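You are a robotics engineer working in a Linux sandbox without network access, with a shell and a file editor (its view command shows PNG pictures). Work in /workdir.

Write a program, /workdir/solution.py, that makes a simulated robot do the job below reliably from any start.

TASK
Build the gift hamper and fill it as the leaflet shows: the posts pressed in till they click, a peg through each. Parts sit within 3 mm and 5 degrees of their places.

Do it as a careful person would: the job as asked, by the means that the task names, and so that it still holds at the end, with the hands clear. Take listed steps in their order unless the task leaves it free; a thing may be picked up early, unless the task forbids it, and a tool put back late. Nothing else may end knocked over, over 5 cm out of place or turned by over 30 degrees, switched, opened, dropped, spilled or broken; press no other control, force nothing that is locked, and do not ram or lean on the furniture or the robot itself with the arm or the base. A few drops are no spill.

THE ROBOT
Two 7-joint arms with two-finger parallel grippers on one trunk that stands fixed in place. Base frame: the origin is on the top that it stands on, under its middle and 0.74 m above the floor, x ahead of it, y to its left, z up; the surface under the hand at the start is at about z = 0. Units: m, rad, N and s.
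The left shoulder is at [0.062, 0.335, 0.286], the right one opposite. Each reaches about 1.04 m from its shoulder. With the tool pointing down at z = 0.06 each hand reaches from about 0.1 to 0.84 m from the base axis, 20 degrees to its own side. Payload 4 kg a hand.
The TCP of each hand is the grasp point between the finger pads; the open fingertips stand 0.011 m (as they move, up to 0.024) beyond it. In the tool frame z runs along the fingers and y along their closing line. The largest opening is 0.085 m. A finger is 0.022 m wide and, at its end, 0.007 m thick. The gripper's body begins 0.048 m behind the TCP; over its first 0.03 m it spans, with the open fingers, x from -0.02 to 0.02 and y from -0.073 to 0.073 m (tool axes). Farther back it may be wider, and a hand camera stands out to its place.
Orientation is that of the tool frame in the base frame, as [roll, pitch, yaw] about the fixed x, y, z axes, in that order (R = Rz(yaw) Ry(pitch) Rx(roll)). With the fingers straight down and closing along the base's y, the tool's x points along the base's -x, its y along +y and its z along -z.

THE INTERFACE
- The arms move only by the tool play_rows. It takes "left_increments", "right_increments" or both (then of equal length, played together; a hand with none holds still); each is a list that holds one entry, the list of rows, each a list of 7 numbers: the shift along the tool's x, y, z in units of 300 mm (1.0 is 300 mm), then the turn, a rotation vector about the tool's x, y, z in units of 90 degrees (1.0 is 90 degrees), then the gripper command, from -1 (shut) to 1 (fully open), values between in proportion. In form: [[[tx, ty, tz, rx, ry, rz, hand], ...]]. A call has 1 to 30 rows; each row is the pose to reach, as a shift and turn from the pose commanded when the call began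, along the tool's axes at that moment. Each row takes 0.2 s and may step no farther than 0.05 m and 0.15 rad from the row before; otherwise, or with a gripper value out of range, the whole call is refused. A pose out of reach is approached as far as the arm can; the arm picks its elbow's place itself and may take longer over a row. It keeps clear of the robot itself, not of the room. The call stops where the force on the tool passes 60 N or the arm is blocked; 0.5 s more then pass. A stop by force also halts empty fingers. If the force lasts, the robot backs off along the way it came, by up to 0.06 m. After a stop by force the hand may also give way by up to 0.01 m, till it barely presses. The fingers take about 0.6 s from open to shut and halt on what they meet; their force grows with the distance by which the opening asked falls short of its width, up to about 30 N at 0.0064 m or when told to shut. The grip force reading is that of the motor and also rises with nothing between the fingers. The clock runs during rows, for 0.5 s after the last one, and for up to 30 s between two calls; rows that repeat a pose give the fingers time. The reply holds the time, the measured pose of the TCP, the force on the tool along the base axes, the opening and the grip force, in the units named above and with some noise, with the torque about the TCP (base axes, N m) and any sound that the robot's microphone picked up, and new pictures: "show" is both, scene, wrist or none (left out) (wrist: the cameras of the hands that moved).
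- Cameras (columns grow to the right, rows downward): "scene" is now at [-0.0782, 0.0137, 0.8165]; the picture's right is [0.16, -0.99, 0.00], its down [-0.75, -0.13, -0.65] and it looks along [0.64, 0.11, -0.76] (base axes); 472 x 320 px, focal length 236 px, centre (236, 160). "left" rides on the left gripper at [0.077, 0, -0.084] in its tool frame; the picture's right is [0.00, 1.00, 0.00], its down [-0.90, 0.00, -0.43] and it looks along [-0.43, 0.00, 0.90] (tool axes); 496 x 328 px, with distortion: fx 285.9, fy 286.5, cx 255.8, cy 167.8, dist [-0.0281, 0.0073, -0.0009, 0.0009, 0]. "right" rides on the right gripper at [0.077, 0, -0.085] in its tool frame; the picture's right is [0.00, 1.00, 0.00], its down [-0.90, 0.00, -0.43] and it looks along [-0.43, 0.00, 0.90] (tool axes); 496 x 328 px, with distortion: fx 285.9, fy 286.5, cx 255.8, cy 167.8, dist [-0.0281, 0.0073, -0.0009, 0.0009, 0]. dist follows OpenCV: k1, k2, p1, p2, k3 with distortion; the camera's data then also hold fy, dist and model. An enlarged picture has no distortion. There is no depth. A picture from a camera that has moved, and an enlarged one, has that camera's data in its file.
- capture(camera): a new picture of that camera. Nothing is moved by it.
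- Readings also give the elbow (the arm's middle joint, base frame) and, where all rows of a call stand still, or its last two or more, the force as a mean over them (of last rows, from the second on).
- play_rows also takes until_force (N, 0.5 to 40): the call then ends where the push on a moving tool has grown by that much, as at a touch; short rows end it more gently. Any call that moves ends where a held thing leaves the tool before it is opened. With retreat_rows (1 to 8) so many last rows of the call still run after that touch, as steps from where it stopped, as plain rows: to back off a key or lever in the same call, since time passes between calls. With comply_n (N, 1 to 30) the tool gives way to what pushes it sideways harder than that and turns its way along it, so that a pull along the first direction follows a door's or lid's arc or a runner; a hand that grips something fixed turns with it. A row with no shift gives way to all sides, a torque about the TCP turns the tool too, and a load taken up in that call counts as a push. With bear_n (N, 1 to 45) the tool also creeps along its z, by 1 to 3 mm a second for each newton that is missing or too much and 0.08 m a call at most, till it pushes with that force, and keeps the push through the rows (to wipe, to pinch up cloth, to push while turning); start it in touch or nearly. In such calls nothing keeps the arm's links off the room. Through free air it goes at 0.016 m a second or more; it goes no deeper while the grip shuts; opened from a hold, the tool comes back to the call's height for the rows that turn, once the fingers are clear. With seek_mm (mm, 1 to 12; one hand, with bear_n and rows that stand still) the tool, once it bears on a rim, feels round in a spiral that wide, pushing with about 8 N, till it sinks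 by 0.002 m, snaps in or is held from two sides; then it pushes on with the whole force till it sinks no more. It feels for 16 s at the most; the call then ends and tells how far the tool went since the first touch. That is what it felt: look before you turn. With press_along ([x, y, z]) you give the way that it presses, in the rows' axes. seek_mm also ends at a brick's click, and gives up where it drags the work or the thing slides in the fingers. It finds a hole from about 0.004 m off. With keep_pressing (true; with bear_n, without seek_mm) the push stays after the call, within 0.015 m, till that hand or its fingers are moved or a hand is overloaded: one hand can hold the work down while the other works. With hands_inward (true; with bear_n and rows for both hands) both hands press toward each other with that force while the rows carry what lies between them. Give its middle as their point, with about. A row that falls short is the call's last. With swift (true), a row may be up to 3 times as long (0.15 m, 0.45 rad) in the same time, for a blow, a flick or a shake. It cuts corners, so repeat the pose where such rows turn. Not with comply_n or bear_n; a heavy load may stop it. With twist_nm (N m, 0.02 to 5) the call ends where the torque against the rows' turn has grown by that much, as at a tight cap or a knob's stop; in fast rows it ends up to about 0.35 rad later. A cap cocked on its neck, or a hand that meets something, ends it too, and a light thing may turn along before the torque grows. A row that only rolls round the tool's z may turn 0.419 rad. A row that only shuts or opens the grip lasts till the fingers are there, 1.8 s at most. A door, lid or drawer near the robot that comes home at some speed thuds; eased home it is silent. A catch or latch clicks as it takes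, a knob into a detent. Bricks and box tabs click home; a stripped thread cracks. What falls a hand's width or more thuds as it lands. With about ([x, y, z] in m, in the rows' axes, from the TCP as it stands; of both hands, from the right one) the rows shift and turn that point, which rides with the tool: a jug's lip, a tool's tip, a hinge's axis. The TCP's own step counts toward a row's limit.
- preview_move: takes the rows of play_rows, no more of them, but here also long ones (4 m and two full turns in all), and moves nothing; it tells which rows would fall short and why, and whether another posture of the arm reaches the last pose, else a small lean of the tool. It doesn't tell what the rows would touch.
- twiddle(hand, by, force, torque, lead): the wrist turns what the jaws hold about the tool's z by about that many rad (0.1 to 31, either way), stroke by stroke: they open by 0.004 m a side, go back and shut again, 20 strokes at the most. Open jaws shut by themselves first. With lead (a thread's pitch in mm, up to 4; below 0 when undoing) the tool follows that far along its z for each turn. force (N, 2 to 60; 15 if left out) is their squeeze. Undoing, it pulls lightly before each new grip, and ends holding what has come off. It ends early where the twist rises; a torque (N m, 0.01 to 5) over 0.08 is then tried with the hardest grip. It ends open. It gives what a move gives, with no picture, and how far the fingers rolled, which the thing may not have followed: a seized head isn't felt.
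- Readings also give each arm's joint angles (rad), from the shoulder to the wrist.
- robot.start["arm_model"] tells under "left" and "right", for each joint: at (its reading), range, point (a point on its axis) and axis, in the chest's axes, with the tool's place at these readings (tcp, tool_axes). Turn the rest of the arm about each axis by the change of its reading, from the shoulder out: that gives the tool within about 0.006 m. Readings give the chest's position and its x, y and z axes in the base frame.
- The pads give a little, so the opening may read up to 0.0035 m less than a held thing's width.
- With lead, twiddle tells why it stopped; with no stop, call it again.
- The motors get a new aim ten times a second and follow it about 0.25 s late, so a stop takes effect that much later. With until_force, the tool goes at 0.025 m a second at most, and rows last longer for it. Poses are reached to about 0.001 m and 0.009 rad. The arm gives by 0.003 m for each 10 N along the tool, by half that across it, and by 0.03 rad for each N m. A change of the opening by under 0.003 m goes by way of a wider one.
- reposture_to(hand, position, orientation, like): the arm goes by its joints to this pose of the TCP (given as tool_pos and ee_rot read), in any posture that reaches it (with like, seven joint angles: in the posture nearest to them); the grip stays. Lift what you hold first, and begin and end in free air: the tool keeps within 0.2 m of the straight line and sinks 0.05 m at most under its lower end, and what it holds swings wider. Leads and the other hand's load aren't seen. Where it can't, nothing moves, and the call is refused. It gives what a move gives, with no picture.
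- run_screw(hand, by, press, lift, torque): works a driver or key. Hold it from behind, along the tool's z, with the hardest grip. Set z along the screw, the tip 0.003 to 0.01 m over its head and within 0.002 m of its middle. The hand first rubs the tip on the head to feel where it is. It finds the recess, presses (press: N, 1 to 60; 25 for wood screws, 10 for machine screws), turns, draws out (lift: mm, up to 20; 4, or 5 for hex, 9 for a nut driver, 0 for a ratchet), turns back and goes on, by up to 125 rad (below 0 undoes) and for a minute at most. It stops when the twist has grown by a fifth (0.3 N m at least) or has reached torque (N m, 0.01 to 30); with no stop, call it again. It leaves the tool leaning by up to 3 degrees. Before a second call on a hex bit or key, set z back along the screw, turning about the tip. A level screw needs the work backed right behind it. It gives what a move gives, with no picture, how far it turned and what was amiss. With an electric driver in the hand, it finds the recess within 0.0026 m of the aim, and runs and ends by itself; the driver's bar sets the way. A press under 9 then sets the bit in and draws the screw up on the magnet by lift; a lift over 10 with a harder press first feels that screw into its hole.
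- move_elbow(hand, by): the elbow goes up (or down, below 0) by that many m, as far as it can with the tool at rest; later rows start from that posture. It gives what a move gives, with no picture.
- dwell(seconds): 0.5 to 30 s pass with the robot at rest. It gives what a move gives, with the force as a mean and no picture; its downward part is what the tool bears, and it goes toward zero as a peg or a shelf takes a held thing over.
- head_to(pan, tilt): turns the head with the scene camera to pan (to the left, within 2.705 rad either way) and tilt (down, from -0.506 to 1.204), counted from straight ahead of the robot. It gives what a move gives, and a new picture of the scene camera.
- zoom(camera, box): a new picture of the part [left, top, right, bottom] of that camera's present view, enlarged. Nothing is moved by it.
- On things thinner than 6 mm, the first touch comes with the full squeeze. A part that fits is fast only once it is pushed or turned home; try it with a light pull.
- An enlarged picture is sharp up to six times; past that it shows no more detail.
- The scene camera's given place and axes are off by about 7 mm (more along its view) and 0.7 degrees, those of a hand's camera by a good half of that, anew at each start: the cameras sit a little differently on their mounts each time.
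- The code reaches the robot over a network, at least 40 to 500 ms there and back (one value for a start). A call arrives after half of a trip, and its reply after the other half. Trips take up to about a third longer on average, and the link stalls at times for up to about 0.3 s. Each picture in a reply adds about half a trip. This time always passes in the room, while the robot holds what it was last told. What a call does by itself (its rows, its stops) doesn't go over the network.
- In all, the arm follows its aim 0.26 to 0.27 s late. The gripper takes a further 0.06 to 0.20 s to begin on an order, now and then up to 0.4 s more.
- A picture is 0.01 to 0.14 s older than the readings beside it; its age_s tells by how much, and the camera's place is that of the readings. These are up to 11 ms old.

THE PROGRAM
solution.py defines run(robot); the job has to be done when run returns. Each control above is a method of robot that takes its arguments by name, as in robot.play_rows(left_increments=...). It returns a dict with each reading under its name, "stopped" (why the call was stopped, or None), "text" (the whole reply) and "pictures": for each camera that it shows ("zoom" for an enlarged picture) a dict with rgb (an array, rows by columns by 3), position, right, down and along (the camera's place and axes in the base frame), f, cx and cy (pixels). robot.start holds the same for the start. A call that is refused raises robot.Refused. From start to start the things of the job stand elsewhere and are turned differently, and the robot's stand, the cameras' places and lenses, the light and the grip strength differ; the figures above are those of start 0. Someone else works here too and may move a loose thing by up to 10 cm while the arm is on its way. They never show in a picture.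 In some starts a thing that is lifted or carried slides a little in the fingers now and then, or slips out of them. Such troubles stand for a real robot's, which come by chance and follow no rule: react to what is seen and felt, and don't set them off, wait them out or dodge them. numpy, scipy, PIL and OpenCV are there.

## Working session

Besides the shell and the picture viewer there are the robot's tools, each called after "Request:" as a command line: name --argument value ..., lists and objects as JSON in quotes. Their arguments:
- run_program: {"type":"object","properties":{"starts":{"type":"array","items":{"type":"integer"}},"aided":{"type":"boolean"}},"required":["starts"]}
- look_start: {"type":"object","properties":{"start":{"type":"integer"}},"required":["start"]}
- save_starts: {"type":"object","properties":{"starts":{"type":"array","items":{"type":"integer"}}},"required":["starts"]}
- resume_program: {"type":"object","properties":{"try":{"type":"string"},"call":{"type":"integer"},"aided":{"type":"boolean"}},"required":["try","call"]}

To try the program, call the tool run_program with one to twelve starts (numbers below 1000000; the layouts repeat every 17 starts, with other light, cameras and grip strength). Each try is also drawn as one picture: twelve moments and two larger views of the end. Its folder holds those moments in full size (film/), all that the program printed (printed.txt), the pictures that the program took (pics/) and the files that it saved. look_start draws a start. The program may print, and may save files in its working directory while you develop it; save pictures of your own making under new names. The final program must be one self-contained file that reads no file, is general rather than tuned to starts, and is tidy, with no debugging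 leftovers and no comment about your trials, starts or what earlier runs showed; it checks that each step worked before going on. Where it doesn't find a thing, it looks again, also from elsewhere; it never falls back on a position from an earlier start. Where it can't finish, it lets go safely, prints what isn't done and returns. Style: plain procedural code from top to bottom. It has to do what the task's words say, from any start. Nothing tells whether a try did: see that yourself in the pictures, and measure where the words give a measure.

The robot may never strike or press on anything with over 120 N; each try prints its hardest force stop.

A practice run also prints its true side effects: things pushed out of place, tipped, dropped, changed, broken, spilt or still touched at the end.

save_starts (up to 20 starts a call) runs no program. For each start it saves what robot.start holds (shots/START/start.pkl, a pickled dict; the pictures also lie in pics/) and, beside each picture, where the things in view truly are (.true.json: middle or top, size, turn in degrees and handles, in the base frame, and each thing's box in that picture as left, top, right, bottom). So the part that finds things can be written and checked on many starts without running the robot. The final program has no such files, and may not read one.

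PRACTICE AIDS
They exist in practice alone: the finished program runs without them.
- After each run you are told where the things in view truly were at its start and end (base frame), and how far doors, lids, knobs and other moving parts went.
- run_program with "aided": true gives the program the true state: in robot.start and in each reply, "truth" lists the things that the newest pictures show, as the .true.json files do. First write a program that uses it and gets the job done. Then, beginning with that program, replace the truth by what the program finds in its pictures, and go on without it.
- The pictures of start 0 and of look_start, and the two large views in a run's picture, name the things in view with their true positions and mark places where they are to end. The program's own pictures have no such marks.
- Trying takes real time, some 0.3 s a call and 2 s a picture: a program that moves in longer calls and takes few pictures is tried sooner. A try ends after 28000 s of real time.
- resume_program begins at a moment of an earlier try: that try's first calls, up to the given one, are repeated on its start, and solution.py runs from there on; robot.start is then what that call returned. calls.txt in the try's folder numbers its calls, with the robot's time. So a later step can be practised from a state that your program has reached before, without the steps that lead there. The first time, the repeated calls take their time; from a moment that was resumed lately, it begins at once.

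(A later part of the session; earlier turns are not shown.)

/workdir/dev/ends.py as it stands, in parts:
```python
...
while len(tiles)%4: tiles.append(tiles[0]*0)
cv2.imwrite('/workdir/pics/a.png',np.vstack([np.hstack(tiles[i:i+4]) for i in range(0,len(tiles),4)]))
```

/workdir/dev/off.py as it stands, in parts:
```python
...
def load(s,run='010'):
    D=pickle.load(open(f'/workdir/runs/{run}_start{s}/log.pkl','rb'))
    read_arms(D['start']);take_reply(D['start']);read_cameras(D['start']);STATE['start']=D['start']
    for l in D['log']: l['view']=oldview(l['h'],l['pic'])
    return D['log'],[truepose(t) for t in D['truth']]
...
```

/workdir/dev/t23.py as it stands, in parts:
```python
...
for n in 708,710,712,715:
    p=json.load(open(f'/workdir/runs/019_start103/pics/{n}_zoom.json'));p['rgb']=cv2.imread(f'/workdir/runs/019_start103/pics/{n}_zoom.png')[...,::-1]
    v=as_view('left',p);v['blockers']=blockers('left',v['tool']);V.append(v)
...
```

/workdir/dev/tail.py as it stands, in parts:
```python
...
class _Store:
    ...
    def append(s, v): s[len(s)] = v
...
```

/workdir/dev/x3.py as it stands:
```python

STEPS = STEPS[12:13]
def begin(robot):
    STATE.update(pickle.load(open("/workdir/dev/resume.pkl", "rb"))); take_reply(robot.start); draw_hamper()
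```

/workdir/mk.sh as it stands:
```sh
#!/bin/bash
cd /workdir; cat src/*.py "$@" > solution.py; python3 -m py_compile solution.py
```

View /workdir/runs/029_start418/film.png

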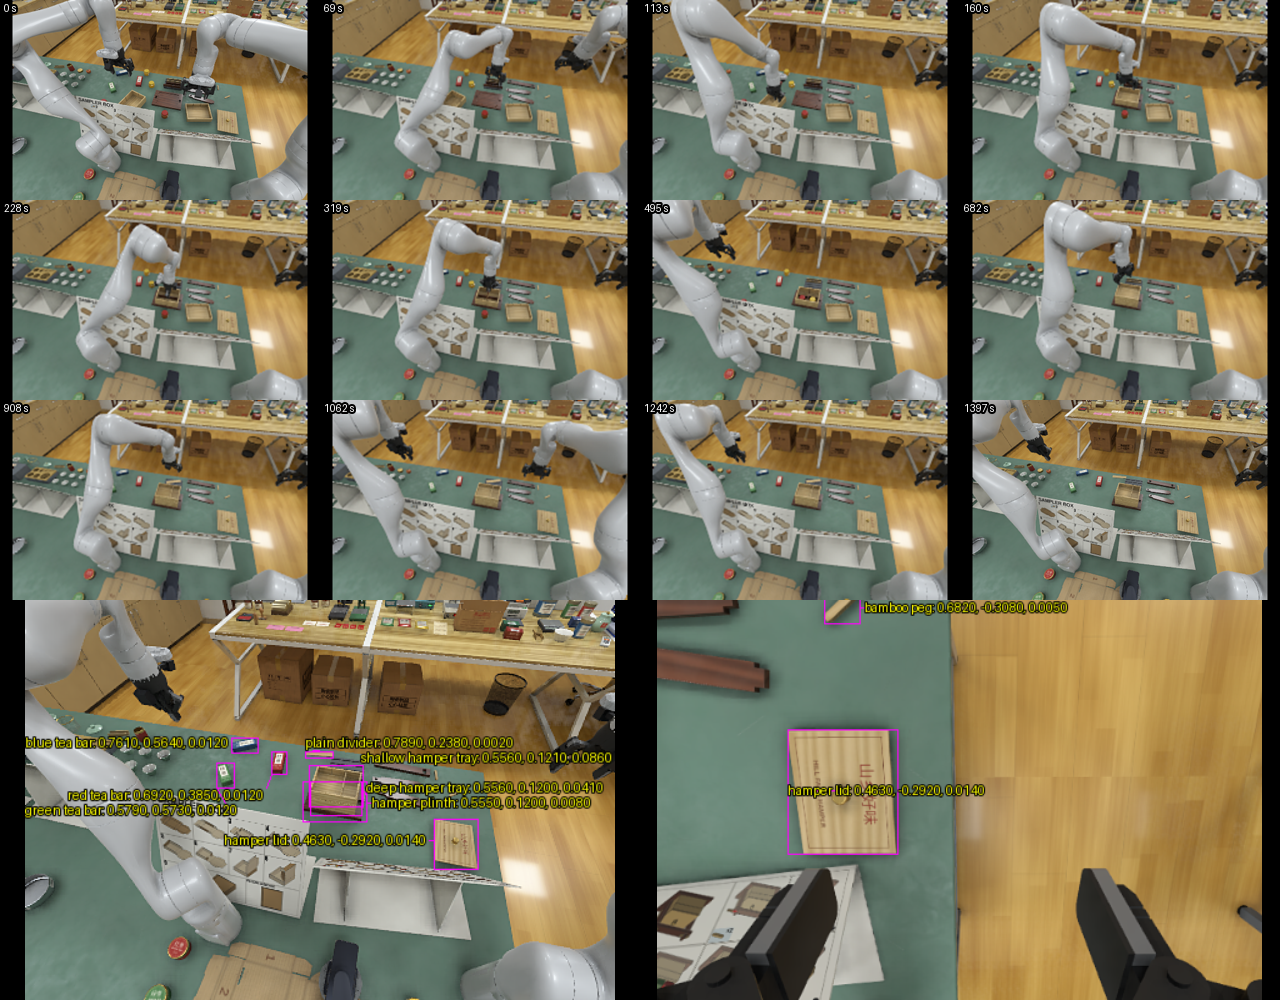

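```bash
cd /workdir; ls runs/029_start418/pics | sed -n '180,374p' | grep png | tr '\n' ' '; cat runs/029_start418/pics/$(ls runs/029_start418/pics | grep json | tail -1); sed -n '380,717p' runs/029_start418/calls.txt | awk '{printf "%s:%s:%s ", $1,$2,substr($4,1,4)}'; cat dev/resume.sh; cat dev/tail.py
```

```text
388_zoom.png 396_zoom.png 399_zoom.png 402_zoom.png 414_zoom.png 420_zoom.png 423_zoom.png 427_zoom.png 429_zoom.png 432_zoom.png 434_zoom.png 441_zoom.png 443_zoom.png 445_zoom.png 464_zoom.png 466_zoom.png 469_zoom.png 472_zoom.png 475_zoom.png 477_zoom.png 482_zoom.png 488_zoom.png 490_zoom.png 494_zoom.png 496_zoom.png 499_zoom.png 501_zoom.png 504_zoom.png 506_zoom.png 511_zoom.png 518_zoom.png 520_zoom.png 529_zoom.png 531_zoom.png 535_zoom.png 537_zoom.png 539_zoom.png 542_zoom.png 545_zoom.png 548_zoom.png 550_zoom.png 556_zoom.png 563_zoom.png 565_zoom.png 575_zoom.png 577_zoom.png 581_zoom.png 583_zoom.png 585_zoom.png 587_zoom.png 591_zoom.png 593_zoom.png 598_zoom.png 604_zoom.png 606_zoom.png 615_zoom.png 618_zoom.png 622_zoom.png 624_zoom.png 626_zoom.png 628_zoom.png 630_zoom.png 633_zoom.png 635_zoom.png 641_zoom.png 647_zoom.png 649_zoom.png 659_zoom.png 661_zoom.png 665_zoom.png 667_zoom.png 669_zoom.png 672_zoom.png 675_zoom.png 677_zoom.png 682_zoom.png 689_zoom.png 691_zoom.png 700_zoom.png 702_zoom.png 707_zoom.png 709_zoom.png 711_zoom.png 713_zoom.png 715_zoom.png 718_zoom.png 720_zoom.png 725_zoom.png 731_zoom.png 733_zoom.png 746_zoom.png 748_zoom.png 752_zoom.png 754_zoom.png 756_zoom.png 759_zoom.png 762_zoom.png 764_zoom.png {"position": [0.7537, 0.2386, 0.233], "right": [0.6307, -0.6461, 0.4297], "down": [-0.7614, -0.6223, 0.182], "along": [0.1498, -0.442, -0.8844], "f": 276.3, "cx": 254.7, "cy": 165.4, "age_s": 0.043}380:675.4:zoom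 381:678.7:play 382:681.8:play 383:681.9:zoom 384:688.3:play 385:688.4:zoom 386:690.1:play 387:694.0:play 388:694.1:zoom 389:695.6:play 390:695.7:zoom 391:696.8:play 392:697.9:play 393:698.9:play 394:701.1:play 395:702.4:play 396:704.4:play 397:704.5:zoom 398:708.7:play 399:708.8:zoom 400:710.3:play 401:710.5:zoom 402:712.3:play 403:713.9:play 404:715.0:play 405:719.7:play 406:720.7:play 407:722.3:play 408:723.4:play 409:724.4:play 410:725.5:play 411:726.5:play 412:727.5:play 413:732.6:play 414:736.2:play 415:737.6:play 416:739.2:play 417:741.3:play 418:742.7:play 419:742.9:zoom 420:746.4:play 421:746.5:zoom 422:749.8:play 423:752.8:play 424:752.9:zoom 425:758.7:play 426:758.8:zoom 427:760.5:play 428:764.6:play 429:764.7:zoom 430:766.2:play 431:766.3:zoom 432:767.4:play 433:769.6:play 434:770.9:play 435:772.9:play 436:773.0:zoom 437:775.9:play 438:777.5:play 439:780.1:play 440:782.9:play 441:787.0:play 442:787.1:zoom 443:789.8:play 444:789.9:zoom 445:792.1:play 446:793.8:play 447:795.4:play 448:795.5:zoom 449:798.0:play 450:798.2:zoom 451:811.3:play 452:811.4:zoom 453:814.9:play 454:815.0:zoom 455:818.3:play 456:821.4:play 457:821.5:zoom 458:823.2:play 459:823.4:zoom 460:841.9:play 461:844.5:play 462:847.5:play 463:850.5:play 464:850.6:zoom 465:852.3:play 466:855.5:play 467:858.3:play 468:861.1:play 469:863.9:play 470:864.0:zoom 471:865.5:play 472:865.7:zoom 473:866.8:play 474:868.7:play 475:870.1:play 476:871.3:play 477:873.2:play 478:875.8:play 479:878.4:play 480:880.3:play 481:880.4:zoom 482:882.9:play 483:883.0:zoom 484:886.3:play 485:887.9:play 486:889.2:play 487:889.3:zoom 488:891.6:play 489:891.7:zoom 490:894.2:play 491:894.3:zoom 492:908.4:play 493:908.5:zoom 494:912.0:play 495:913.7:move 496:913.8:zoom 497:917.2:play 498:920.2:play 499:920.3:zoom 500:922.0:play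 501:922.1:zoom 502:931.3:play 503:933.8:play 504:937.4:play 505:941.1:play 506:942.2:move 507:942.4:zoom 508:943.8:play 509:947.5:play 510:951.1:play 511:953.8:play 512:956.5:play 513:956.7:zoom 514:958.6:play 515:958.7:zoom 516:959.8:play 517:960.8:play 518:962.6:play 519:963.8:play 520:965.0:play 521:966.9:play 522:969.7:play 523:972.5:play 524:976.5:play 525:976.6:zoom 526:979.3:play 527:979.4:zoom 528:981.5:play 529:983.2:play 530:984.4:play 531:984.5:zoom 532:987.2:play 533:987.3:zoom 534:999.7:play 535:999.8:zoom 536:1003.5:play 537:1003.6:zoom 538:1006.9:play 539:1009.9:play 540:1010.0:zoom 541:1011.8:play 542:1011.9:zoom 543:1021.0:play 544:1023.5:play 545:1026.5:play 546:1029.3:play 547:1029.5:zoom 548:1031.1:play 549:1034.2:play 550:1037.0:play 551:1040.5:play 552:1043.9:play 553:1044.0:zoom 554:1045.5:play 555:1045.7:zoom 556:1046.8:play 557:1048.4:play 558:1049.7:play 559:1050.9:play 560:1052.5:play 561:1055.2:play 562:1057.8:play 563:1059.7:play 564:1059.8:zoom 565:1062.3:play 566:1062.4:zoom 567:1065.7:play 568:1067.3:play 569:1068.8:play 570:1068.9:zoom 571:1071.2:play 572:1071.3:zoom 573:1073.8:play 574:1073.9:zoom 575:1087.3:play 576:1087.4:zoom 577:1090.9:play 578:1091.0:zoom 579:1094.3:play 580:1097.4:play 581:1097.5:zoom 582:1099.2:play 583:1099.3:zoom 584:1108.9:play 585:1111.3:play 586:1115.0:play 587:1118.6:play 588:1118.8:zoom 589:1120.5:play 590:1124.1:play 591:1127.8:play 592:1130.4:play 593:1133.0:play 594:1133.2:zoom 595:1134.9:play 596:1135.0:zoom 597:1136.1:play 598:1137.1:play 599:1138.8:play 600:1140.0:play 601:1141.2:play 602:1142.8:play 603:1145.5:play 604:1148.2:play 605:1152.2:play 606:1152.3:zoom 607:1155.0:play 608:1155.2:zoom 609:1157.2:play 610:1158.9:play 611:1160.2:play 612:1160.3:zoom 613:1162.8:play 614:1162.9:zoom 615:1175.2:play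 616:1175.4:zoom 617:1178.9:play 618:1179.0:zoom 619:1182.3:play 620:1185.3:play 621:1185.4:zoom 622:1187.2:play 623:1187.3:zoom 624:1195.8:play 625:1198.2:play 626:1201.3:play 627:1204.2:play 628:1204.2:zoom 629:1205.7:play 630:1208.8:play 631:1211.6:play 632:1214.2:play 633:1216.9:play 634:1218.2:move 635:1218.3:zoom 636:1219.8:play 637:1219.9:zoom 638:1221.0:play 639:1222.6:play 640:1223.9:play 641:1225.1:play 642:1226.7:play 643:1229.5:play 644:1232.1:play 645:1233.9:play 646:1234.0:zoom 647:1236.5:play 648:1236.7:zoom 649:1239.8:play 650:1241.6:play 651:1243.0:play 652:1243.3:zoom 653:1245.6:play 654:1245.7:zoom 655:1248.2:play 656:1248.3:zoom 657:1262.0:play 658:1262.2:zoom 659:1265.7:play 660:1265.8:zoom 661:1269.1:play 662:1272.1:play 663:1272.2:zoom 664:1274.0:play 665:1274.1:zoom 666:1282.1:play 667:1284.5:play 668:1287.6:play 669:1290.4:play 670:1290.5:zoom 671:1292.0:play 672:1295.1:play 673:1297.9:play 674:1300.5:play 675:1303.3:play 676:1303.4:zoom 677:1305.2:play 678:1305.3:zoom 679:1306.4:play 680:1307.4:play 681:1308.5:play 682:1309.5:play 683:1311.1:play 684:1312.5:play 685:1313.8:play 686:1315.6:play 687:1318.3:play 688:1320.9:play 689:1325.0:play 690:1325.1:zoom 691:1327.8:play 692:1327.9:zoom 693:1330.0:play 694:1331.8:play 695:1333.0:play 696:1333.1:zoom 697:1335.6:play 698:1335.7:zoom 699:1348.3:play 700:1348.4:zoom 701:1351.9:play 702:1353.2:move 703:1353.3:zoom 704:1356.7:play 705:1359.7:play 706:1359.8:zoom 707:1362.5:play 708:1362.6:zoom 709:1375.8:play 710:1379.5:play 711:1380.7:play 712:1382.9:play 713:1389.2:play 714:1390.4:play 715:1393.2:play 716:1395.9:play 717:1397.3:move #!/bin/bash
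# usage: resume.sh RUN firststep laststep+1  -> builds solution.py, prints the call to resume from
cd /workdir
python3 - "$@" <<'P'
import sys
exec(open('/workdir/dev/off.py').read())
n,st=LOG(sys.argv[1])['snap'][int(sys.argv[2])]
open('/workdir/dev/resume.pkl','wb').write(st);print('call',n)
open('/workdir/dev/x3.py','w').write(f'''
STEPS = STEPS[{sys.argv[2]}:{sys.argv[3]}]
def begin(robot):
    STATE.update(pickle.load(open("/workdir/dev/resume.pkl", "rb"))); take_reply(robot.start); draw_hamper()
''')
P
./mk.sh dev/tail.py dev/x3.py "${@:4}"


# ================= development instrumentation
import pickle, traceback, time as _time
np.set_printoptions(suppress=True, linewidth=220)
_LOG = open("log.txt", "w"); _FITS = []; _N = [0]; _VIEWS = {}; _SNAP = {}; _CALLS = []; _HUNTS = []
def L(*a): print(*a, file=_LOG, flush=True)
def V6(d): return f"{(d[:3,3]*1000).round(2)} {(turn_of(d)*1000).round(1)}"
import zlib
_STREAM = open("stream.pkl", "wb")
def _out(name, key, value): _STREAM.write(pickle.dumps((name, key, zlib.compress(pickle.dumps(value), 1)))); _STREAM.flush()
class _Store:
    def __init__(s, name): s.name = name; s.keys = set()
    def __len__(s): return len(s.keys)
    def __setitem__(s, k, v): s.keys.add(k); _out(s.name, k, v)
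    def append(s, v): s[len(s)] = v
    def setdefault(s, k, v):
        if k not in s.keys: s[k] = v
_FITS, _VIEWS, _SNAP, _CALLS, _HUNTS, _CHOICES = map(_Store, ("fits", "views", "snap", "calls", "hunts", "choices"))
def _light():
    d = {k: v for k, v in STATE.items() if k != "reply"}
    for h in HANDS: d[h] = {**d[h], "whole view": {**d[h]["whole view"], "image": np.zeros((*d[h]["whole view"]["image"].shape[:2], 1), np.uint8)}}
    return d
def _state(): return pickle.dumps(_light())
class _Proxy:
    def __init__(s, r): s.r = r; s.start = r.start; s.Refused = r.Refused
    def __getattr__(s, name):
        def f(**k):
            h = k.get("hand") or k.get("camera") or ("left" if "left_increments" in k else "right")
            try: r = getattr(s.r, name)(**k)
            except s.r.Refused as e:
                L("   REFUSED", name, e); raise
            _N[0] += 1
            if name in ("zoom", "capture"): L(f"   #{_N[0]} {name} {h} {k.get('box')}"); return r
            rows = k.get(h + "_increments", [[]])[0]
            extra = [l for l in r["text"].split("\n") if l and not l.startswith(("left_", "right_", "chest", "head", "time", "left joints", "right joints"))]
            extra = [l.replace("the force on the tool changed by as much as was asked; the commanded pose now lies on the row's line, as far along as the tool got", "UF") for l in extra]
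            _CALLS.append((name, k, {a: b for a, b in r.items() if a not in ("pictures", "text")}))
            opts = {a: (np.round(b, 2).tolist()) for a, b in k.items() if "incre" not in a and a not in ("hand", "like", "position", "orientation", "show")}
            if h in HANDS:
              L(f"   #{_N[0]} t={r['time']:.0f} {h[0]} {'n='+str(len(rows)) if rows else name}", opts or "", (np.array(r[h+'_tool_pos'])*1000).round(1), "F", r[h+"_force"], "T", r[h+"_ft_torque"], f"o={r[h+'_opening']*1000:.1f}/{r[h+'_grasp_force']:.0f} j3={r[h+'_joint angles'][2]:.2f}", *extra)
            return r
        return f
_look = look
def look(robot, hand, *things):
    v = _look(robot, hand, *things); v["n"] = _N[0]
    _VIEWS[v["n"]] = {k: (x.astype(np.uint8) if k == "image" else x) for k, x in v.items()}
    return v
_fit = fit; _QUIET = [0]
def fit(kind, place, views, spread, others=(), frame=None):
    p, su = _fit(kind, place, views, spread, others, frame)
    if not _QUIET[0] and "n" in views[0]:
        cm = colour_match(kind, p, views[0], list(others)) if "colour" in SHAPES[kind] else 1
        L(f"  fit[{len(_FITS)}] {kind} v{[v['n'] for v in views]} su={su:.2f} col={cm:.2f} d={V6(inverse(place) @ p)} at {(p[:3,3]*1000).round(1)}")
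        _FITS.append(dict(kind=kind, start=place, pose=p, views=[v["n"] for v in views], blockers=[v["blockers"] for v in views], others=list(others), spread=spread, frame=frame, shape=SHAPES[kind] if kind == "hamper" else None))
    return p, su
def _quiet(f):
    def g(*a, **k):
        _QUIET[0] += 1
        try: return f(*a, **k)
        finally: _QUIET[0] -= 1
    return g
detect, detect_dividers, fit_mounts, seat_camera, judge, find_hamper = map(_quiet, (detect, detect_dividers, fit_mounts, seat_camera, judge, find_hamper))
def _traced(f):
    def g(*a, **k):
        L(" >", f.__name__, *[x["kind"] for x in a if isinstance(x, dict) and "kind" in x],
          *[f"{x['hand']} cost={x['cost']:.1f} open={x['opening']*1000:.0f} grasp={V6(x['pose'])}" for x in a if isinstance(x, dict) and "aim" in x], f"cpu {_time.process_time():.0f}")
        try: return f(*a, **k)
        except Setback as e:
            L(" ! SETBACK in", f.__name__, e); raise
    return g
for _n in ("take", "seat_part", "set_down", "let_go", "survey", "recover", "enter", "push_home", "aim_at_seat", "press_down", "centre_bar", "centre_peg", "press_on", "take_off", "put_aside", "choose", "overview", "click_home", "withdraw",
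           "ease_in", "centre_load", "slide_clear", "hunt", "hand_over", "thread", "square_up", "turn_upright", "look_round"):
    if _n in globals(): globals()[_n] = _traced(globals()[_n])
_line_up = line_up
def line_up(robot, hand, target, *a):
    _line_up(robot, hand, target, *a)
    L("  lined up", V6(inverse(target) @ tool(hand)))
_sight_seated = sight_seated
def sight_seated(robot, part, job):
    v = _sight_seated(robot, part, job)
    L(f" SEATED {part['kind']} miss={miss_of(part, job)*1000:.1f}", V6(inverse(seat_of(job)) @ part["pose"]))
    return v
_add = add_to_hamper
def add_to_hamper(part, job, views):
    _add(part, job, views)
    L(" PLAY", *[V6(p["play"]) for p in built("deep tray", "shallow tray", "lid")])
_sight_load = sight_load
def sight_load(robot, hand):
    b = STATE[hand]["in hand"]; v = _sight_load(robot, hand)
    L(f" LOAD moved {apart(b, STATE[hand]['in hand'])[0]*1000:.1f}mm {apart(b, STATE[hand]['in hand'])[1]*1000:.0f}mrad", V6(inverse(b) @ STATE[hand]["in hand"])); return v
_locate = locate
def locate(kind, views, region, known, hints):
    p, m = _locate(kind, views, region, known, hints)
    L(f" LOCATE[{len(_HUNTS)}] {kind} v{[v['n'] for v in views]} merit={m:.3f} middle {(middle_of(kind, p)*1000).round(1)} z-row {p[2,:3].round(2)}")
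    _HUNTS.append(dict(kind=kind, views=[(v["n"], v["tool"]) for v in views], region=region, known=known, hints=hints, pose=p, merit=m, state=_state()))
    return p, m
_survey = survey
def survey(robot, lookouts):
    L("  missing before", [p["kind"] for p in STATE["parts"] if p["pose"] is None])
    _survey(robot, lookouts)
    L("  missing after", [p["kind"] for p in STATE["parts"] if p["pose"] is None])
_choose = choose
def choose(robot, job):
    _CHOICES.append((_N[0], job, _state())); return _choose(robot, job)
_do_step = do_step
def do_step(robot, job):
    n = [j is job for j in ALL_STEPS].index(True)
    L(f"STEP {n} {job['kind']} call {_N[0]} cpu {_time.process_time():.0f}")
    _SNAP.setdefault(n, (_N[0], _state()))
    return _do_step(robot, job)
ALL_STEPS = list(STEPS)
_run = run
def run(robot):
    robot = _Proxy(robot)
    try:
        dev_run(robot) if "dev_run" in globals() else _run(robot)
    except Exception:
        L(traceback.format_exc()); print(traceback.format_exc()[-100:])
    import resource; L("END call", _N[0], "cpu", _time.process_time(), "peak MB", resource.getrusage(resource.RUSAGE_SELF).ru_maxrss // 1024)
    _out("state", None, _light())
```

```bash
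cd /workdir; python3 - <<'P'
import cv2,json,numpy as np
r='runs/029_start418/pics/'
ims=[]
for n in (511,518,520,563,565,604,606,647,649,689,691,733):
    im=cv2.imread(r+f'{n}_zoom.png');j=json.load(open(r+f'{n}_zoom.json'))
    print(n,im.shape,j['position'],j['along'],j['right'],j['f'])
    im=cv2.resize(im,(496,328));cv2.putText(im,str(n),(5,20),0,0.7,(0,255,255),2);ims.append(im)
cv2.imwrite('pics/a.png',np.vstack([np.hstack(ims[i:i+3]) for i in range(0,12,3)]))
P
```

```text
511 (324, 496, 3) [0.6326, 0.1405, 0.2929] [-0.4296, -0.0037, -0.903] [0.0025, -1.0, 0.003] 289.3
518 (324, 496, 3) [0.7029, 0.2263, 0.1806] [0.1603, -0.4042, -0.9005] [0.9322, 0.3618, 0.0036] 444.6
520 (324, 496, 3) [0.7018, 0.2281, 0.14] [0.159, -0.3971, -0.904] [0.9324, 0.3614, 0.0052] 494.7
563 (324, 496, 3) [0.7562, 0.0833, 0.1855] [-0.1576, 0.3959, -0.9047] [-0.9284, -0.3717, -0.001] 431.8
565 (324, 496, 3) [0.7587, 0.0826, 0.1395] [-0.1716, 0.3912, -0.9042] [-0.9282, -0.3717, 0.0154] 359.4
604 (324, 496, 3) [0.7637, 0.0843, 0.1824] [-0.165, 0.3902, -0.9057] [-0.9286, -0.3708, 0.0095] 421.8
606 (324, 496, 3) [0.7648, 0.0844, 0.1399] [-0.1655, 0.3981, -0.9023] [-0.9287, -0.3708, 0.0068] 360.8
647 (324, 496, 3) [0.7651, 0.0873, 0.1879] [-0.1734, 0.3877, -0.9053] [-0.9294, -0.3685, 0.0203] 433.8
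649 (324, 496, 3) [0.7649, 0.0876, 0.1394] [-0.1736, 0.3873, -0.9055] [-0.9292, -0.3691, 0.0203] 362.4
689 (324, 496, 3) [0.7118, 0.228, 0.184] [0.1383, -0.4135, -0.9] [0.9315, 0.363, -0.0237] 444.6
691 (324, 496, 3) [0.709, 0.2308, 0.1393] [0.1341, -0.4065, -0.9038] [0.9278, 0.3718, -0.0296] 494.9
733 (324, 496, 3) [0.7577, 0.0836, 0.1407] [-0.1244, 0.4068, -0.905] [-0.9297, -0.3664, -0.0369] 365.2
```

View /workdir/pics/a.png

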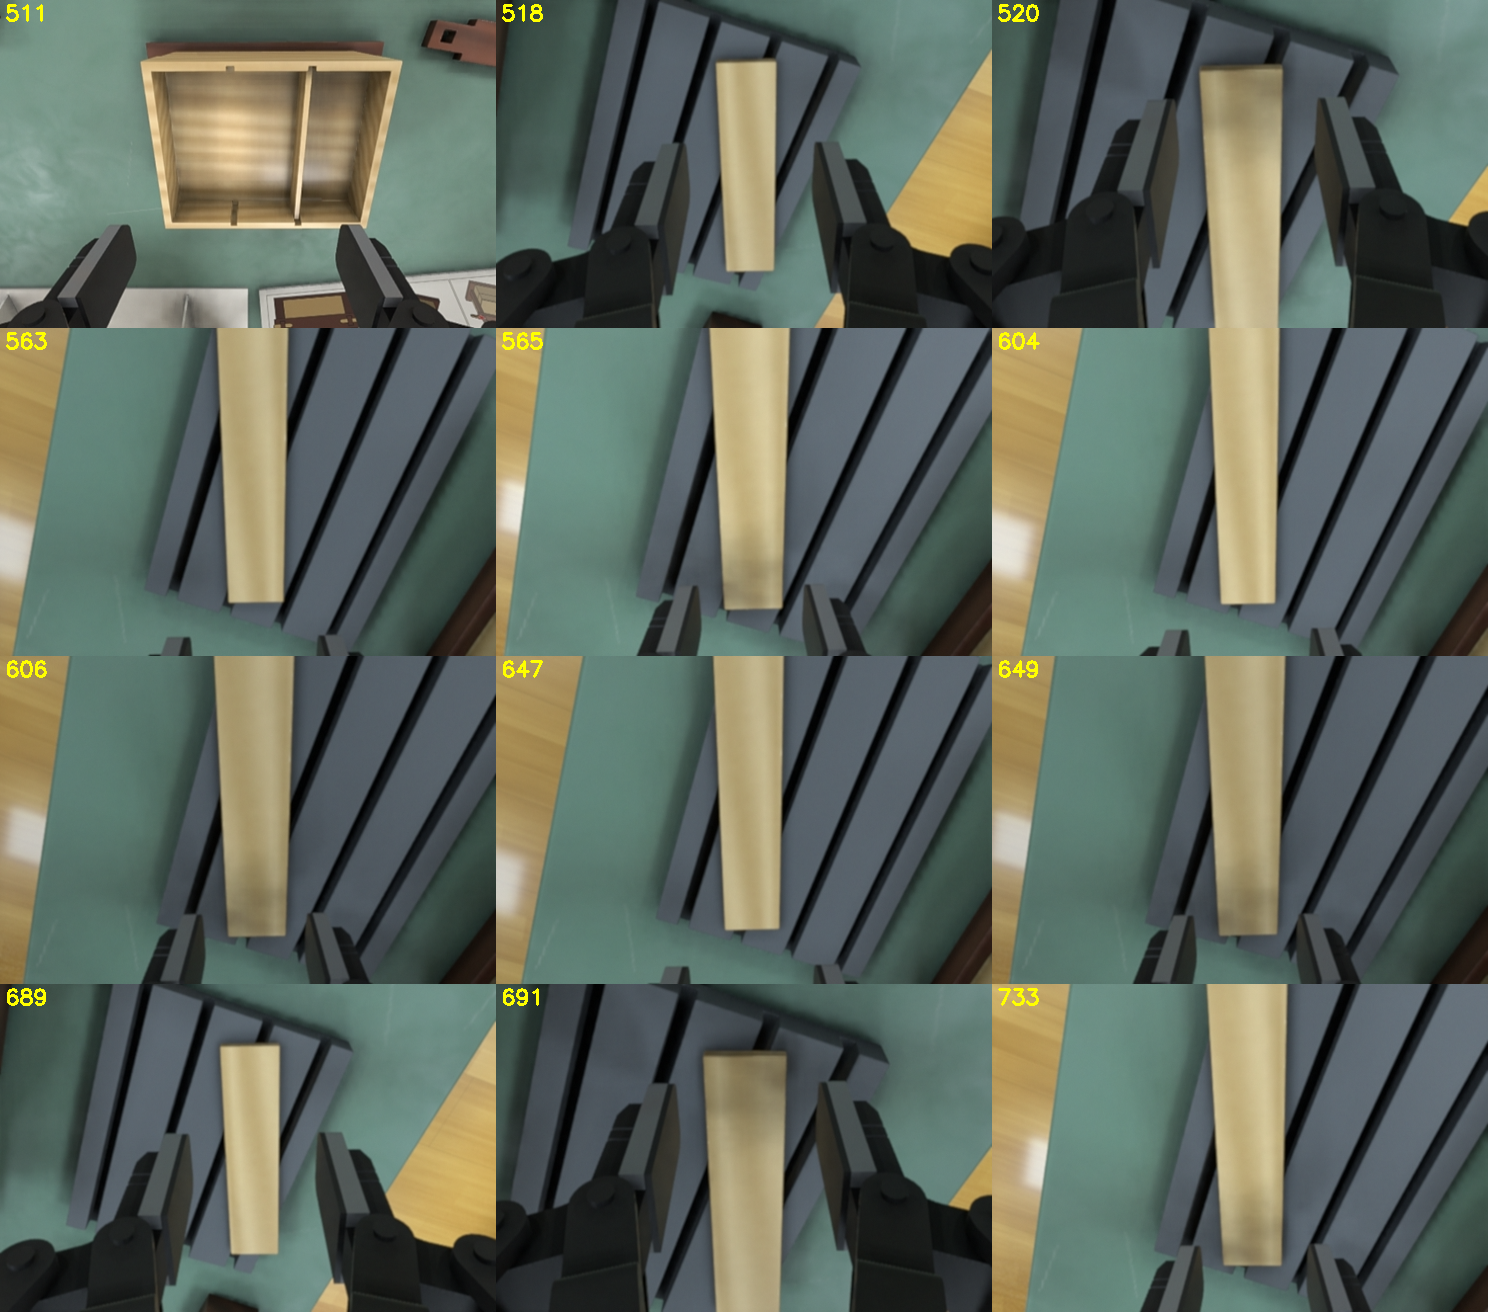

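```bash
cd /workdir; cat src/30_shapes* | sed -n 1,169p
```

```text
# ---------------------------------------------------------------- the parts' shapes

ROUNDING = 0.15  # the edges are eased, so that they show a little inside the drawing


def block(length, width, bottom, top, x=0.0, y=0.0):
    return [(x - length / 2, y - width / 2, bottom), (x + length / 2, y + width / 2, top)]


def corners(low, high):
    return np.array(list(itertools.product(*zip(low, high))))


def carve(blocks, cuts):
    """The boxes that fill the blocks less the cuts, and their outer edges as (from, to, outward)."""
    blocks, cuts = np.array(blocks, float).reshape(-1, 2, 3), np.array(cuts, float).reshape(-1, 2, 3)
    planes = [np.unique(np.r_[blocks[..., a].ravel(), cuts[..., a].ravel()]) for a in range(3)]
    middles = np.stack(np.meshgrid(*[(p[1:] + p[:-1]) / 2 for p in planes], indexing="ij"), -1)[..., None, :]
    full = [((middles > b[:, 0]) & (middles < b[:, 1])).all(-1).any(-1) for b in (blocks, cuts)]
    full = full[0] & ~full[1]
    edges = []
    for a, b, c in ((0, 1, 2), (1, 2, 0), (2, 0, 1)):
        cells = np.pad(full.transpose(a, b, c), 1)
        for j, k in itertools.product(range(len(planes[b])), range(len(planes[c]))):
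            round_edge = cells[:, j:j + 2, k:k + 2].reshape(-1, 4)
            corner = np.where(round_edge.sum(1) == 1, round_edge.argmax(1), -1)
            for which, run_of in itertools.groupby(range(len(corner)), corner.__getitem__):
                if which >= 0:
                    run_of, edge = list(run_of), np.zeros((3, 3))
                    edge[:2, a] = planes[a][run_of[0] - 1], planes[a][run_of[-1]]
                    edge[:, b] = planes[b][j], planes[b][j], 1 - 2 * (which // 2)
                    edge[:, c] = planes[c][k], planes[c][k], 1 - 2 * (which % 2)
                    edges.append(edge)
    boxes = []
    for cell in np.argwhere(full):
        if full[tuple(cell)]:
            end = cell + 1
            for a in range(3):
                while end[a] < full.shape[a] and full[tuple(map(slice, cell, end + np.eye(3, dtype=int)[a]))].all():
                    end[a] += 1
            full[tuple(map(slice, cell, end))] = False
            boxes.append([[planes[a][i[a]] for a in range(3)] for i in (cell, end)])
    return boxes, edges


def outline(corners, height):
    """The edges of a level polygon round the part's middle."""
    corners = np.c_[corners, np.full(len(corners), height)]
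    return [np.array([a, b, np.r_[(a + b)[:2] / norm((a + b)[:2]), 1]])
            for a, b in zip(corners, np.roll(corners, -1, 0))]


def ring(radius, height):
    angles = np.linspace(0, 2 * np.pi, 48, endpoint=False)
    return outline(radius * np.c_[np.cos(angles), np.sin(angles)], height)


def disc(radius, bottom, top):
    """Boxes that nearly fill a cylinder."""
    return [block(2 * radius * np.cos(a), 2 * radius * np.sin(a), bottom, top) for a in (0.3, 0.62, 0.95, 1.27)]


def shape(colour, blocks=(), cuts=(), fill=(), lines=(), face=None, spacing=2.0):
    """A part as it lies on the table: points along its edges, and boxes that fill it."""
    boxes, edges = carve(blocks, cuts) if blocks else ([], [])
    points, tangents, outward = [], [], []
    for a, b, out in edges + list(lines):
        count = max(1, int((norm(b - a) - 1) / spacing))
        for part in (np.arange(count) + 1) / (count + 1):
            points.append(a + part * (b - a) - ROUNDING * out)
            tangents.append((b - a) / norm(b - a))
            outward.append(out)
    boxes = np.array(list(boxes) + list(fill)) * MM
    inside = np.random.default_rng(0).uniform(boxes[:, 0].min(0), boxes[:, 1].max(0), (4000, 1, 3))
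    inside = inside[((inside > boxes[:, 0]) & (inside < boxes[:, 1])).all(2).any(1), 0]
    return {"colour": colour, "colours": {colour}, "inside": inside[:150], "skin": inside[:150], "boxes": boxes,
            "points": np.array(points) * MM, "tangents": np.array(tangents), "outward": np.array(outward),
            "corners": corners(boxes[:, 0].min(0), boxes[:, 1].max(0)),
            "face": boxes[:, 1, 2].max() if face is None else face * MM}


def tray(height, grooves):
    return shape("bamboo", [block(160, 124, 5, height), block(147, 111, 0, 5)],
                 [block(148, 112, 9, height)] + [block(a, b, 9, height, x) for a, b, x in grooves], spacing=3)


def tea_bar(colour):
    """A box with a white label, of which the middle part is the same either way round."""
    label = [np.array([(-20, y, 24.15), (20, y, 24.15), UP]) for y in (-14, 14)]
    return shape(colour, [block(104, 43, 0, 24)], lines=label)


def lid():
    """A board with a foot, a knob and a printed border."""
    border = [outline(np.multiply(((-1, -1), (1, -1), (1, 1), (-1, 1)), (72 + side, 53.4 + side)), 11.65)
              for side in (-0.4, 0.7)]
    return shape("bamboo", [block(160, 124, 5, 11.5), block(147, 111, 0, 5)], fill=disc(9, 11.5, 28.5),
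                 lines=sum(border, []), face=11.5, spacing=3)


def jar(colour, honey):
    model = shape(colour, fill=disc(23.6, 3.5, 27) + disc(19.6, 0, 41.7), face=42,
                  lines=ring(20, 42) + ring(20.1, 33) + ring(24, 3.5))
    return {**model, "colours": {colour, honey}, "skin": model["skin"] * (0.75, 0.75, 0) + 0.042 * UP}


def peg():
    """A square bar with tapered tips."""
    half, tip = 4.65, 2.8
    eighth = (((0, half, half), (19.6, half, half), (0, 1, 1)), ((19.6, half, half), (25, tip, tip), (0.3, 1, 1)),
              ((25, 0, tip), (25, tip, tip), (1, 0, 1)), ((25, tip, 0), (25, tip, tip), (1, 1, 0)))
    return shape("bamboo", fill=[block(39, 9, 0, 9), block(50, 5.4, 1.8, 7.2)], spacing=0.7,
                 lines=[np.multiply(edge, signs) + np.outer((4.5, 4.5, 0), UP)
                        for edge in eighth for signs in itertools.product((-1, 1), repeat=3)])


def finger_pads():
    """The sharp edges of the open fingers' pads, in the tool's frame."""
    lines = (((10.8, 49.5, -25), (10.8, 49.5, 5)), ((10.8, 44.37, -25), (10.8, 44.37, 5)),
             ((10.8, 44.7, -26.2), (10.8, 49.2, -26.2)), ((-11.2, 42.85, -20), (-11.2, 42.85, 6)),
             ((-7, 42.85, 11.3), (7, 42.85, 11.3)))
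    return shape("charcoal", fill=[block(20, 20, -90, -80)], spacing=1,
                 lines=[np.array([a, b, (0, 0, 0)]) * (1, side, 1) for a, b in lines for side in (-1, 1)])


def leaflet_stand():
    """A board that leans back from its foot, on a base plate."""
    foot, top, back = ([(x, y, z) for y in (-213, 213)] for x, z in ((0, 3), (150, 262), (195, 3)))
    lines = [foot, top, back, *zip(foot, top), *zip(foot, back)]
    steps = [[(0.57 * z - 10, -225, z), (160, 225, z + 38)] for z in range(0, 266, 38)]
    return shape("white", fill=steps + [block(215, 450, 0, 4, 97)], spacing=8,
                 lines=[np.array([a, b, (0, 0, 0)]) for a, b in lines])


POST_X = 88  # the mortises, from the plinth's middle
POST_TOP = np.array([93, 0, 6]) * MM
SLOTS = (-39, -13, 13, 39)  # the rack's slots, from its middle
SHAPES = {
    "pads": finger_pads(),
    "stand": leaflet_stand(),
    "rack": shape("charcoal", [block(140, 104, 0, 14)], [block(140, 5, 5, 14, 0, y) for y in SLOTS], spacing=4),
    "plinth": shape("rosewood", [block(210, 140, 0, 16)],
                    [block(148.4, 112.4, 11, 16)] + [block(12.6, 22.6, 4, 16, x) for x in (-POST_X, POST_X)],
                    spacing=3),
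    "deep tray": tray(59, [(154, 5, 0), (5, 118, 0)]),
    "shallow tray": tray(41, [(5, 118, -25.3), (5, 118, 25.3)]),
    "long divider": shape("rosewood", [block(153, 4, 0, 30)], [block(5, 4, 15, 30)]),
    "short divider": shape("rosewood", [block(117, 4, 0, 30)], [block(5, 4, 0, 15)]),
    "plain divider": shape("bamboo", [block(117, 4, 0, 25)]),
    "dark jar": jar("red", "brown"),
    "pale jar": jar("yellow", "yellow"),
    "red bar": tea_bar("red"),
    "green bar": tea_bar("green"),
    "blue bar": tea_bar("blue"),
    "lid": lid(),
    "post": shape("rosewood", [block(186, 22, 0, 12), block(140, 34, 0, 12, -11)], [block(10.4, 10, 0, 12, 78.2)]),
    "rail": shape("rosewood", [block(220, 34, 0, 14)], [block(13.2, 23.2, 0, 14, x) for x in (-POST_X, POST_X)]),
    "peg": peg(),
}


def middle_of(kind, place=np.eye(4)):
    return apply(place, SHAPES[kind]["corners"].mean(0))


def turned_over(kind):
    return about(middle_of(kind), (np.pi, 0, 0))
```

```bash
cd /workdir; cat src/40_vision*
```

```text
# ---------------------------------------------------------------- pictures

def camera_of(picture):
    axes = np.transpose([picture["right"], picture["down"], picture["along"]])
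    return pose(picture["position"], Rotation.from_matrix(axes).as_rotvec())


def read_cameras(start):
    STATE["scene"] = {"given mount": np.eye(4), "mount": np.eye(4)}
    for hand in HANDS:
        picture = start["pictures"][hand]
        STATE[hand]["given mount"] = STATE[hand]["mount"] = inverse(tool(hand)) @ camera_of(picture)
        STATE[hand]["whole view"] = as_view(hand, picture)


def as_view(camera, picture):
    """A picture with the tool's pose as it was taken."""
    return {"camera": camera, "image": np.asarray(picture["rgb"], np.float32), "f": picture["f"],
            "middle": np.array([picture["cx"], picture["cy"]]) - 0.5, "blockers": [], "clear": None,
            "tool": camera_of(picture) @ inverse(STATE[camera]["given mount"])}


def blockers(hand, place):
    """The fingers and what they hold, which hide a part of the hand's picture."""
    found = [(place, finger_boxes(reading(hand, "opening")) + [[-1 * MM], [1 * MM]])]
    if STATE[hand]["held"]:
        found.append((place @ STATE[hand]["in hand"], SHAPES[STATE[hand]["held"]["kind"]]["boxes"]))
    elif STATE[other_hand(hand)]["held"]:
        found.append(bodies(other_hand(hand), tool(other_hand(hand)))[0])
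    return found


def look(robot, hand, *things):
    """A picture of the hand's camera, enlarged as far as it still shows these things, if any are named."""
    whole = {**STATE[hand]["whole view"], "tool": tool(hand)}
    size = np.array(whole["image"].shape[1::-1])
    low, high = np.zeros(2), size
    if things:
        places = pixels(whole, np.concatenate([apply(place, SHAPES[kind]["corners"]) for kind, place in things]))
        low, high = np.clip(places.min(0) - 35, 0, size), np.clip(places.max(0) + 35, 0, size)
        span = size * np.clip(((high - low) / size).max(), 0.35, 1)
        low = np.clip((low + high - span) / 2, 0, size - span)
        high = low + span
    view = as_view(hand, robot.zoom(camera=hand, box=[int(v) for v in (*low, *high)])["pictures"]["zoom"])
    view["blockers"] = blockers(hand, view["tool"])
    STATE[hand]["tool"] = view["tool"]
    return view


def eye(view):
    return view["tool"] @ STATE[view["camera"]]["mount"]


def pixels(view, points):
    seen = apply(inverse(eye(view)), points)
    return view["f"] * seen[..., :2] / np.maximum(seen[..., 2:], 1e-3) + view["middle"]


def in_picture(view, places, border=3):
    return ((places > border) & (places < np.array(view["image"].shape[1::-1]) - 1 - border)).all(-1)


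def colours_at(image, places):
    places = places.astype(np.float32)
    return cv2.remap(image, places[..., 0], places[..., 1], cv2.INTER_LINEAR, borderMode=cv2.BORDER_REPLICATE)


def finger_boxes(opening):
    """The fingers and their links, in the tool's frame."""
    tip, gap = tip_length(opening) / MM, opening / 2 / MM
    boxes = []
    for side in (-1, 1):
        for width, inner, outer, near, far in ((22, 0, 7.2, 0, 38), (22, 7, 14, 6.5, 38), (30, -3, 30, 38, 58),
                                               (40, -8, 42, 58, 80)):
            boxes.append(block(width, outer - inner, tip - far, tip - near, 0, side * (gap + (inner + outer) / 2)))
    return np.array(boxes) * MM


def hidden(points, source, place, boxes):
    """Which points lie behind these boxes, which stand at this pose, as seen from the source."""
    back = inverse(place)
    start = apply(back, points)
    way = apply(back, source) - start
    way = 1 / np.where(np.abs(way) < 1e-9, 1e-9, way)
    ends = (boxes[None] - start[:, None, None]) * way[:, None, None]
    enter, leave = ends.min(2).max(2), ends.max(2).min(2)
    return ((enter < leave) & (leave > 0) & (enter < 1)).any(1)


def unexplained(view, known):
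    """The pixels that show neither the hand, nor its load, nor one of these things."""
    mask = np.ones(view["image"].shape[:2], np.uint8)
    for place, boxes in view["blockers"] + [(place, SHAPES[kind]["boxes"]) for kind, place in known if kind != "stand"]:
        for box in boxes:
            cv2.fillConvexPoly(mask, cv2.convexHull(pixels(view, apply(place, corners(*box))).astype(np.int32)), 0)
    return mask.astype(np.float32)


def covered(view, points, others):
    """Which points the picture does not show: they are outside it, or behind the fingers or other things."""
    source, middle = eye(view)[:3, 3], points.mean(0)
    way, size = (source - middle) / norm(source - middle), norm(points - middle, 1).max()
    lost = ~in_picture(view, pixels(view, points), 5)
    for place, boxes in view["blockers"] + [(place, SHAPES[kind]["boxes"]) for kind, place in others]:
        if norm(np.cross(place[:3, 3] - middle, way)) < size + norm(np.abs(boxes).max((0, 1))) and not lost.all():
            lost[~lost] = hidden(points[~lost], source, place, boxes)
    return lost


# ---------------------------------------------------------------- fitting a shape's edges to pictures

def edge_samples(kind, place, view, others):
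    """The part's visible edge points in the picture, their normals there, and how they shift across
    the edge (px) when the part moves along and about its own axes."""
    model = SHAPES[kind]
    lifted = apply(place, model["points"] + 0.45 * MM * model["outward"])
    pieces = [(piece, place @ at) for piece, at in model.get("pieces", [(kind, np.eye(4))])]
    keep = np.flatnonzero(~covered(view, lifted, pieces + others) | (kind in ("pads", "stand")))
    into = inverse(eye(view)) @ place
    points = model["points"][keep]
    seen, ways = apply(into, points), model["tangents"][keep] @ into[:3, :3].T
    flat_seen = seen[:, :2] / seen[:, 2:]
    along = ways[:, :2] - flat_seen * ways[:, 2:]
    long_enough = norm(along, 1) > 0.25
    normals = np.c_[-along[:, 1], along[:, 0]] / np.maximum(norm(along, 1), 1e-6)[:, None]
    pull = np.c_[normals, -(normals * flat_seen).sum(1)] * view["f"] / seen[:, 2:]
    own = pull @ into[:3, :3]
    samples = {"index": keep, "at": view["f"] * flat_seen + view["middle"], "normal": normals,
               "part": np.c_[own, np.cross(points, own)], "scale": view["f"] / seen[:, 2]}
    return {key: value[long_enough] for key, value in samples.items()}


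def edge_profiles(view, samples, reach):
    """The picture's slope across each edge point, in half pixels from -reach to reach."""
    across = np.arange(-2 * reach - 4, 2 * reach + 5) / 2
    places = samples["at"][:, None] + across[None, :, None] * samples["normal"][:, None]
    along = samples["normal"][:, None, ::-1] * (1, -1)
    strip = sum(colours_at(view["image"], places + step * along) for step in (-2, -1, 0, 1, 2)) / 5
    slope = (strip[:, 6:-2] - strip[:, 2:-6] + 0.5 * (strip[:, 7:-1] - strip[:, 1:-7])
             + strip[:, 5:-3] - strip[:, 3:-5]) / 4.5
    grey = slope.mean(2, keepdims=True)
    steep = np.sqrt((grey[..., 0] ** 2) + 2 * ((slope - grey) ** 2).sum(2))
    if view["clear"] is not None:  # an edge whose crest is masked goes with its flanks
        crest, uphill = np.indices(steep.shape)[1], np.sign(np.gradient(steep, axis=1)).astype(int)
        for _ in range(5):
            crest = np.clip(crest + np.take_along_axis(uphill, crest, 1), 0, steep.shape[1] - 1)
        steep *= np.take_along_axis(colours_at(view["clear"], places[:, 4:-4]), crest, 1)
    return steep, strip[:, 4:-4].mean(2)


def edge_strength(steep, brightness):
    return steep ** 2 / (steep ** 2 + (1.5 + 0.025 * brightness) ** 2)


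def nearest_edges(view, samples, reach):
    """The offset (px) of the best edge near each point, and its strength from 0 to 1."""
    steep, brightness = edge_profiles(view, samples, reach + 1)
    offsets = (np.arange(1, steep.shape[1] - 1) - (steep.shape[1] - 1) / 2) / 2
    before, here, after = steep[:, :-2], steep[:, 1:-1], steep[:, 2:]
    merit = ((here > before) & (here >= after)) * here * np.exp(-2 * (offsets / reach) ** 2)
    best = np.arange(len(steep)), merit.argmax(1)
    bend = np.minimum(before[best] + after[best] - 2 * here[best], -1e-6)
    offset = offsets[best[1]] + np.clip(0.25 * (before[best] - after[best]) / bend, -0.25, 0.25)
    return offset, edge_strength(here[best], brightness[:, 1:-1][best]) * (merit[best] > 0)


def search(kind, place, view, spread, others):
    """The pose within about this spread (along and about the part's axes) that lays most edges on edges."""
    samples = edge_samples(kind, place, view, others)
    if len(samples["at"]) < 8:
        return place
    samples = {key: value[::len(value) // 300 + 1] for key, value in samples.items()}
    shift = samples["part"] @ spread
    reach = int(np.clip(2.5 * np.percentile(norm(shift, 1), 90), 4, 70))
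    strength = edge_strength(*edge_profiles(view, samples, reach))
    strength = strength - 0.8 * cv2.blur(strength, (21, 1))
    chance = np.random.default_rng(0)
    trials, rows = chance.normal(size=(2500, 6)), np.arange(len(shift))
    for width in (0.3, 0.15, 0.07, 0.03):
        blur = max(1.0, 2 * 0.7 * width * np.median(norm(shift, 1)))
        smooth = cv2.GaussianBlur(cv2.dilate(strength, np.ones((1, 2 * int(blur / 2) + 1))), (0, 1), blur)
        columns = np.clip(np.rint(2 * (trials @ shift.T + reach)).astype(int), 0, 4 * reach)
        merit = smooth[rows, columns].mean(1) - 0.002 * (trials ** 2).sum(1)
        best = trials[np.argsort(-merit)[:25]]
        trials = np.r_[best, np.repeat(best, 40, 0) + width * chance.normal(size=(1000, 6))]
    return place @ pose(*np.split(spread @ best[0], 2))


def edge_weights(offset, strength, width):
    return strength ** 2 / (1 + (offset / width) ** 2) ** 2


def refine(kind, place, views, spread, others, anchor):
    """Least squares on the nearest edges, held to the anchor pose by the spread.
    Returns the pose and the share of the visible edges that the pictures bear out."""
    support = 0.0
    for reach, width in ((3, 2.0), (3, 1.2), (2, 0.9), (2, 0.9)):
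        off = inverse(place) @ anchor
        matrix, right = np.eye(6), np.linalg.solve(spread, np.r_[off[:3, 3], turn_of(off)])
        found = []
        for view in views:
            samples = edge_samples(kind, place, view, others)
            if len(samples["at"]):
                offset, strength = nearest_edges(view, samples, reach)
                shift, weight = samples["part"] @ spread, 0.5 * edge_weights(offset, strength, width)
                matrix += shift.T @ (shift * weight[:, None])
                right += shift.T @ (offset * weight)
                found += list(strength * (np.abs(offset) < np.maximum(1.0, 0.4 * MM * samples["scale"])))
        place = place @ pose(*np.split(spread @ np.linalg.solve(matrix, right), 2))
        support = np.sum(found) / (len(found) + 5)
    return place, support


def fit(kind, place, views, spread, others=(), frame=None):
    """Fits the part to the views. The spread is along and about the axes of the frame; without one, along
    and about the base's axes at the part."""
    into = inverse(place) @ (pose(place[:3, 3]) if frame is None else frame)
    turn = into[:3, :3]
    spread = np.block([[turn, np.cross(into[:3, 3], turn.T).T], [np.zeros((3, 3)), turn]]) * np.maximum(spread, 1e-5)
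    return refine(kind, search(kind, place, views[0], spread, list(others)), views, spread, list(others), place)


def level(shift, turn):
    """The spread of a part that lies flat."""
    return shift, shift, 0, 0, 0, turn


def seat_camera(view):
    """Shifts the camera on its hand till the open fingers show where they should."""
    pads, support = fit("pads", view["tool"], [view], (0.005, 0.005, 0.005, 0, 0, 0.008), frame=view["tool"])
    if support > 0.6:
        STATE[view["camera"]]["mount"] = inverse(pads) @ eye(view)


def fit_mounts(parts, views):
    """Finds where the cameras truly sit on the hands, from views of the fingers and of parts that lie flat."""
    places = [place for _, place in parts] + [view["tool"] for view in views]
    sightings = []
    for count, view in enumerate(views):
        for number, (kind, place) in [*enumerate(parts), (len(parts) + count, ("pads", view["tool"]))]:
            others = parts[:number] + parts[number + 1:]
            if len(edge_samples(kind, place, view, others)["at"]) > 0.25 * len(SHAPES[kind]["points"]):
                spread = np.array((0.004, 0.004, 0.002, 0.006, 0.006, 0.02)) * (0.2 if kind == "pads" else 1)
                apparent, support = fit(kind, place, [view], spread, others)
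                samples = edge_samples(kind, apparent, view, others)
                if support > 0.55:
                    offset, strength = nearest_edges(view, samples, 2)
                    sightings.append((view, number, SHAPES[kind]["points"][samples["index"]], samples["normal"],
                                      samples["at"] + offset[:, None] * samples["normal"],
                                      edge_weights(offset, strength, 0.9) * (3 if kind == "pads" else 1)))
    spread = np.r_[np.tile(np.repeat((0.005, 0.008), 3), 2), np.tile(level(0.02, 0.1), len(parts)),
                   np.zeros(6 * len(views))] + 1e-7
    for step in range(12):
        matrix, right = np.eye(len(spread)), np.zeros(len(spread))
        for number, hand in enumerate(HANDS):
            off = inverse(STATE[hand]["mount"]) @ STATE[hand]["given mount"]
            right[6 * number:6 * number + 6] = np.r_[off[:3, 3], turn_of(off)] / spread[:6]
        for view, number, points, normals, found, weight in sightings:
            into = inverse(eye(view)) @ places[number]
            seen = apply(into, points)
            miss = ((found - pixels(view, apply(places[number], points))) * normals).sum(1)
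            pull = np.c_[normals, -(normals * seen[:, :2]).sum(1) / seen[:, 2]] * view["f"] / seen[:, 2:]
            own = pull @ into[:3, :3]
            which = np.r_[6 * HANDS.index(view["camera"]) + np.arange(6), 12 + 6 * number + np.arange(6)]
            shift = np.c_[-pull, -np.cross(seen, pull), own, np.cross(points, own)] * spread[which]
            if step > 2:
                weight = weight / (1 + (miss / 0.7) ** 2) / (1 + np.average(miss ** 2, weights=weight) / 0.64)
            matrix[np.ix_(which, which)] += shift.T @ (shift * weight[:, None])
            right[which] += shift.T @ (miss * weight)
        changes = [pose(c[:3], c[3:]) for c in (np.linalg.solve(matrix, right) * spread).reshape(-1, 6)]
        for hand, change in zip(HANDS, changes):
            STATE[hand]["mount"] = STATE[hand]["mount"] @ change
        places = [place @ change for place, change in zip(places, changes[2:])]
    return places[:len(parts)]
```

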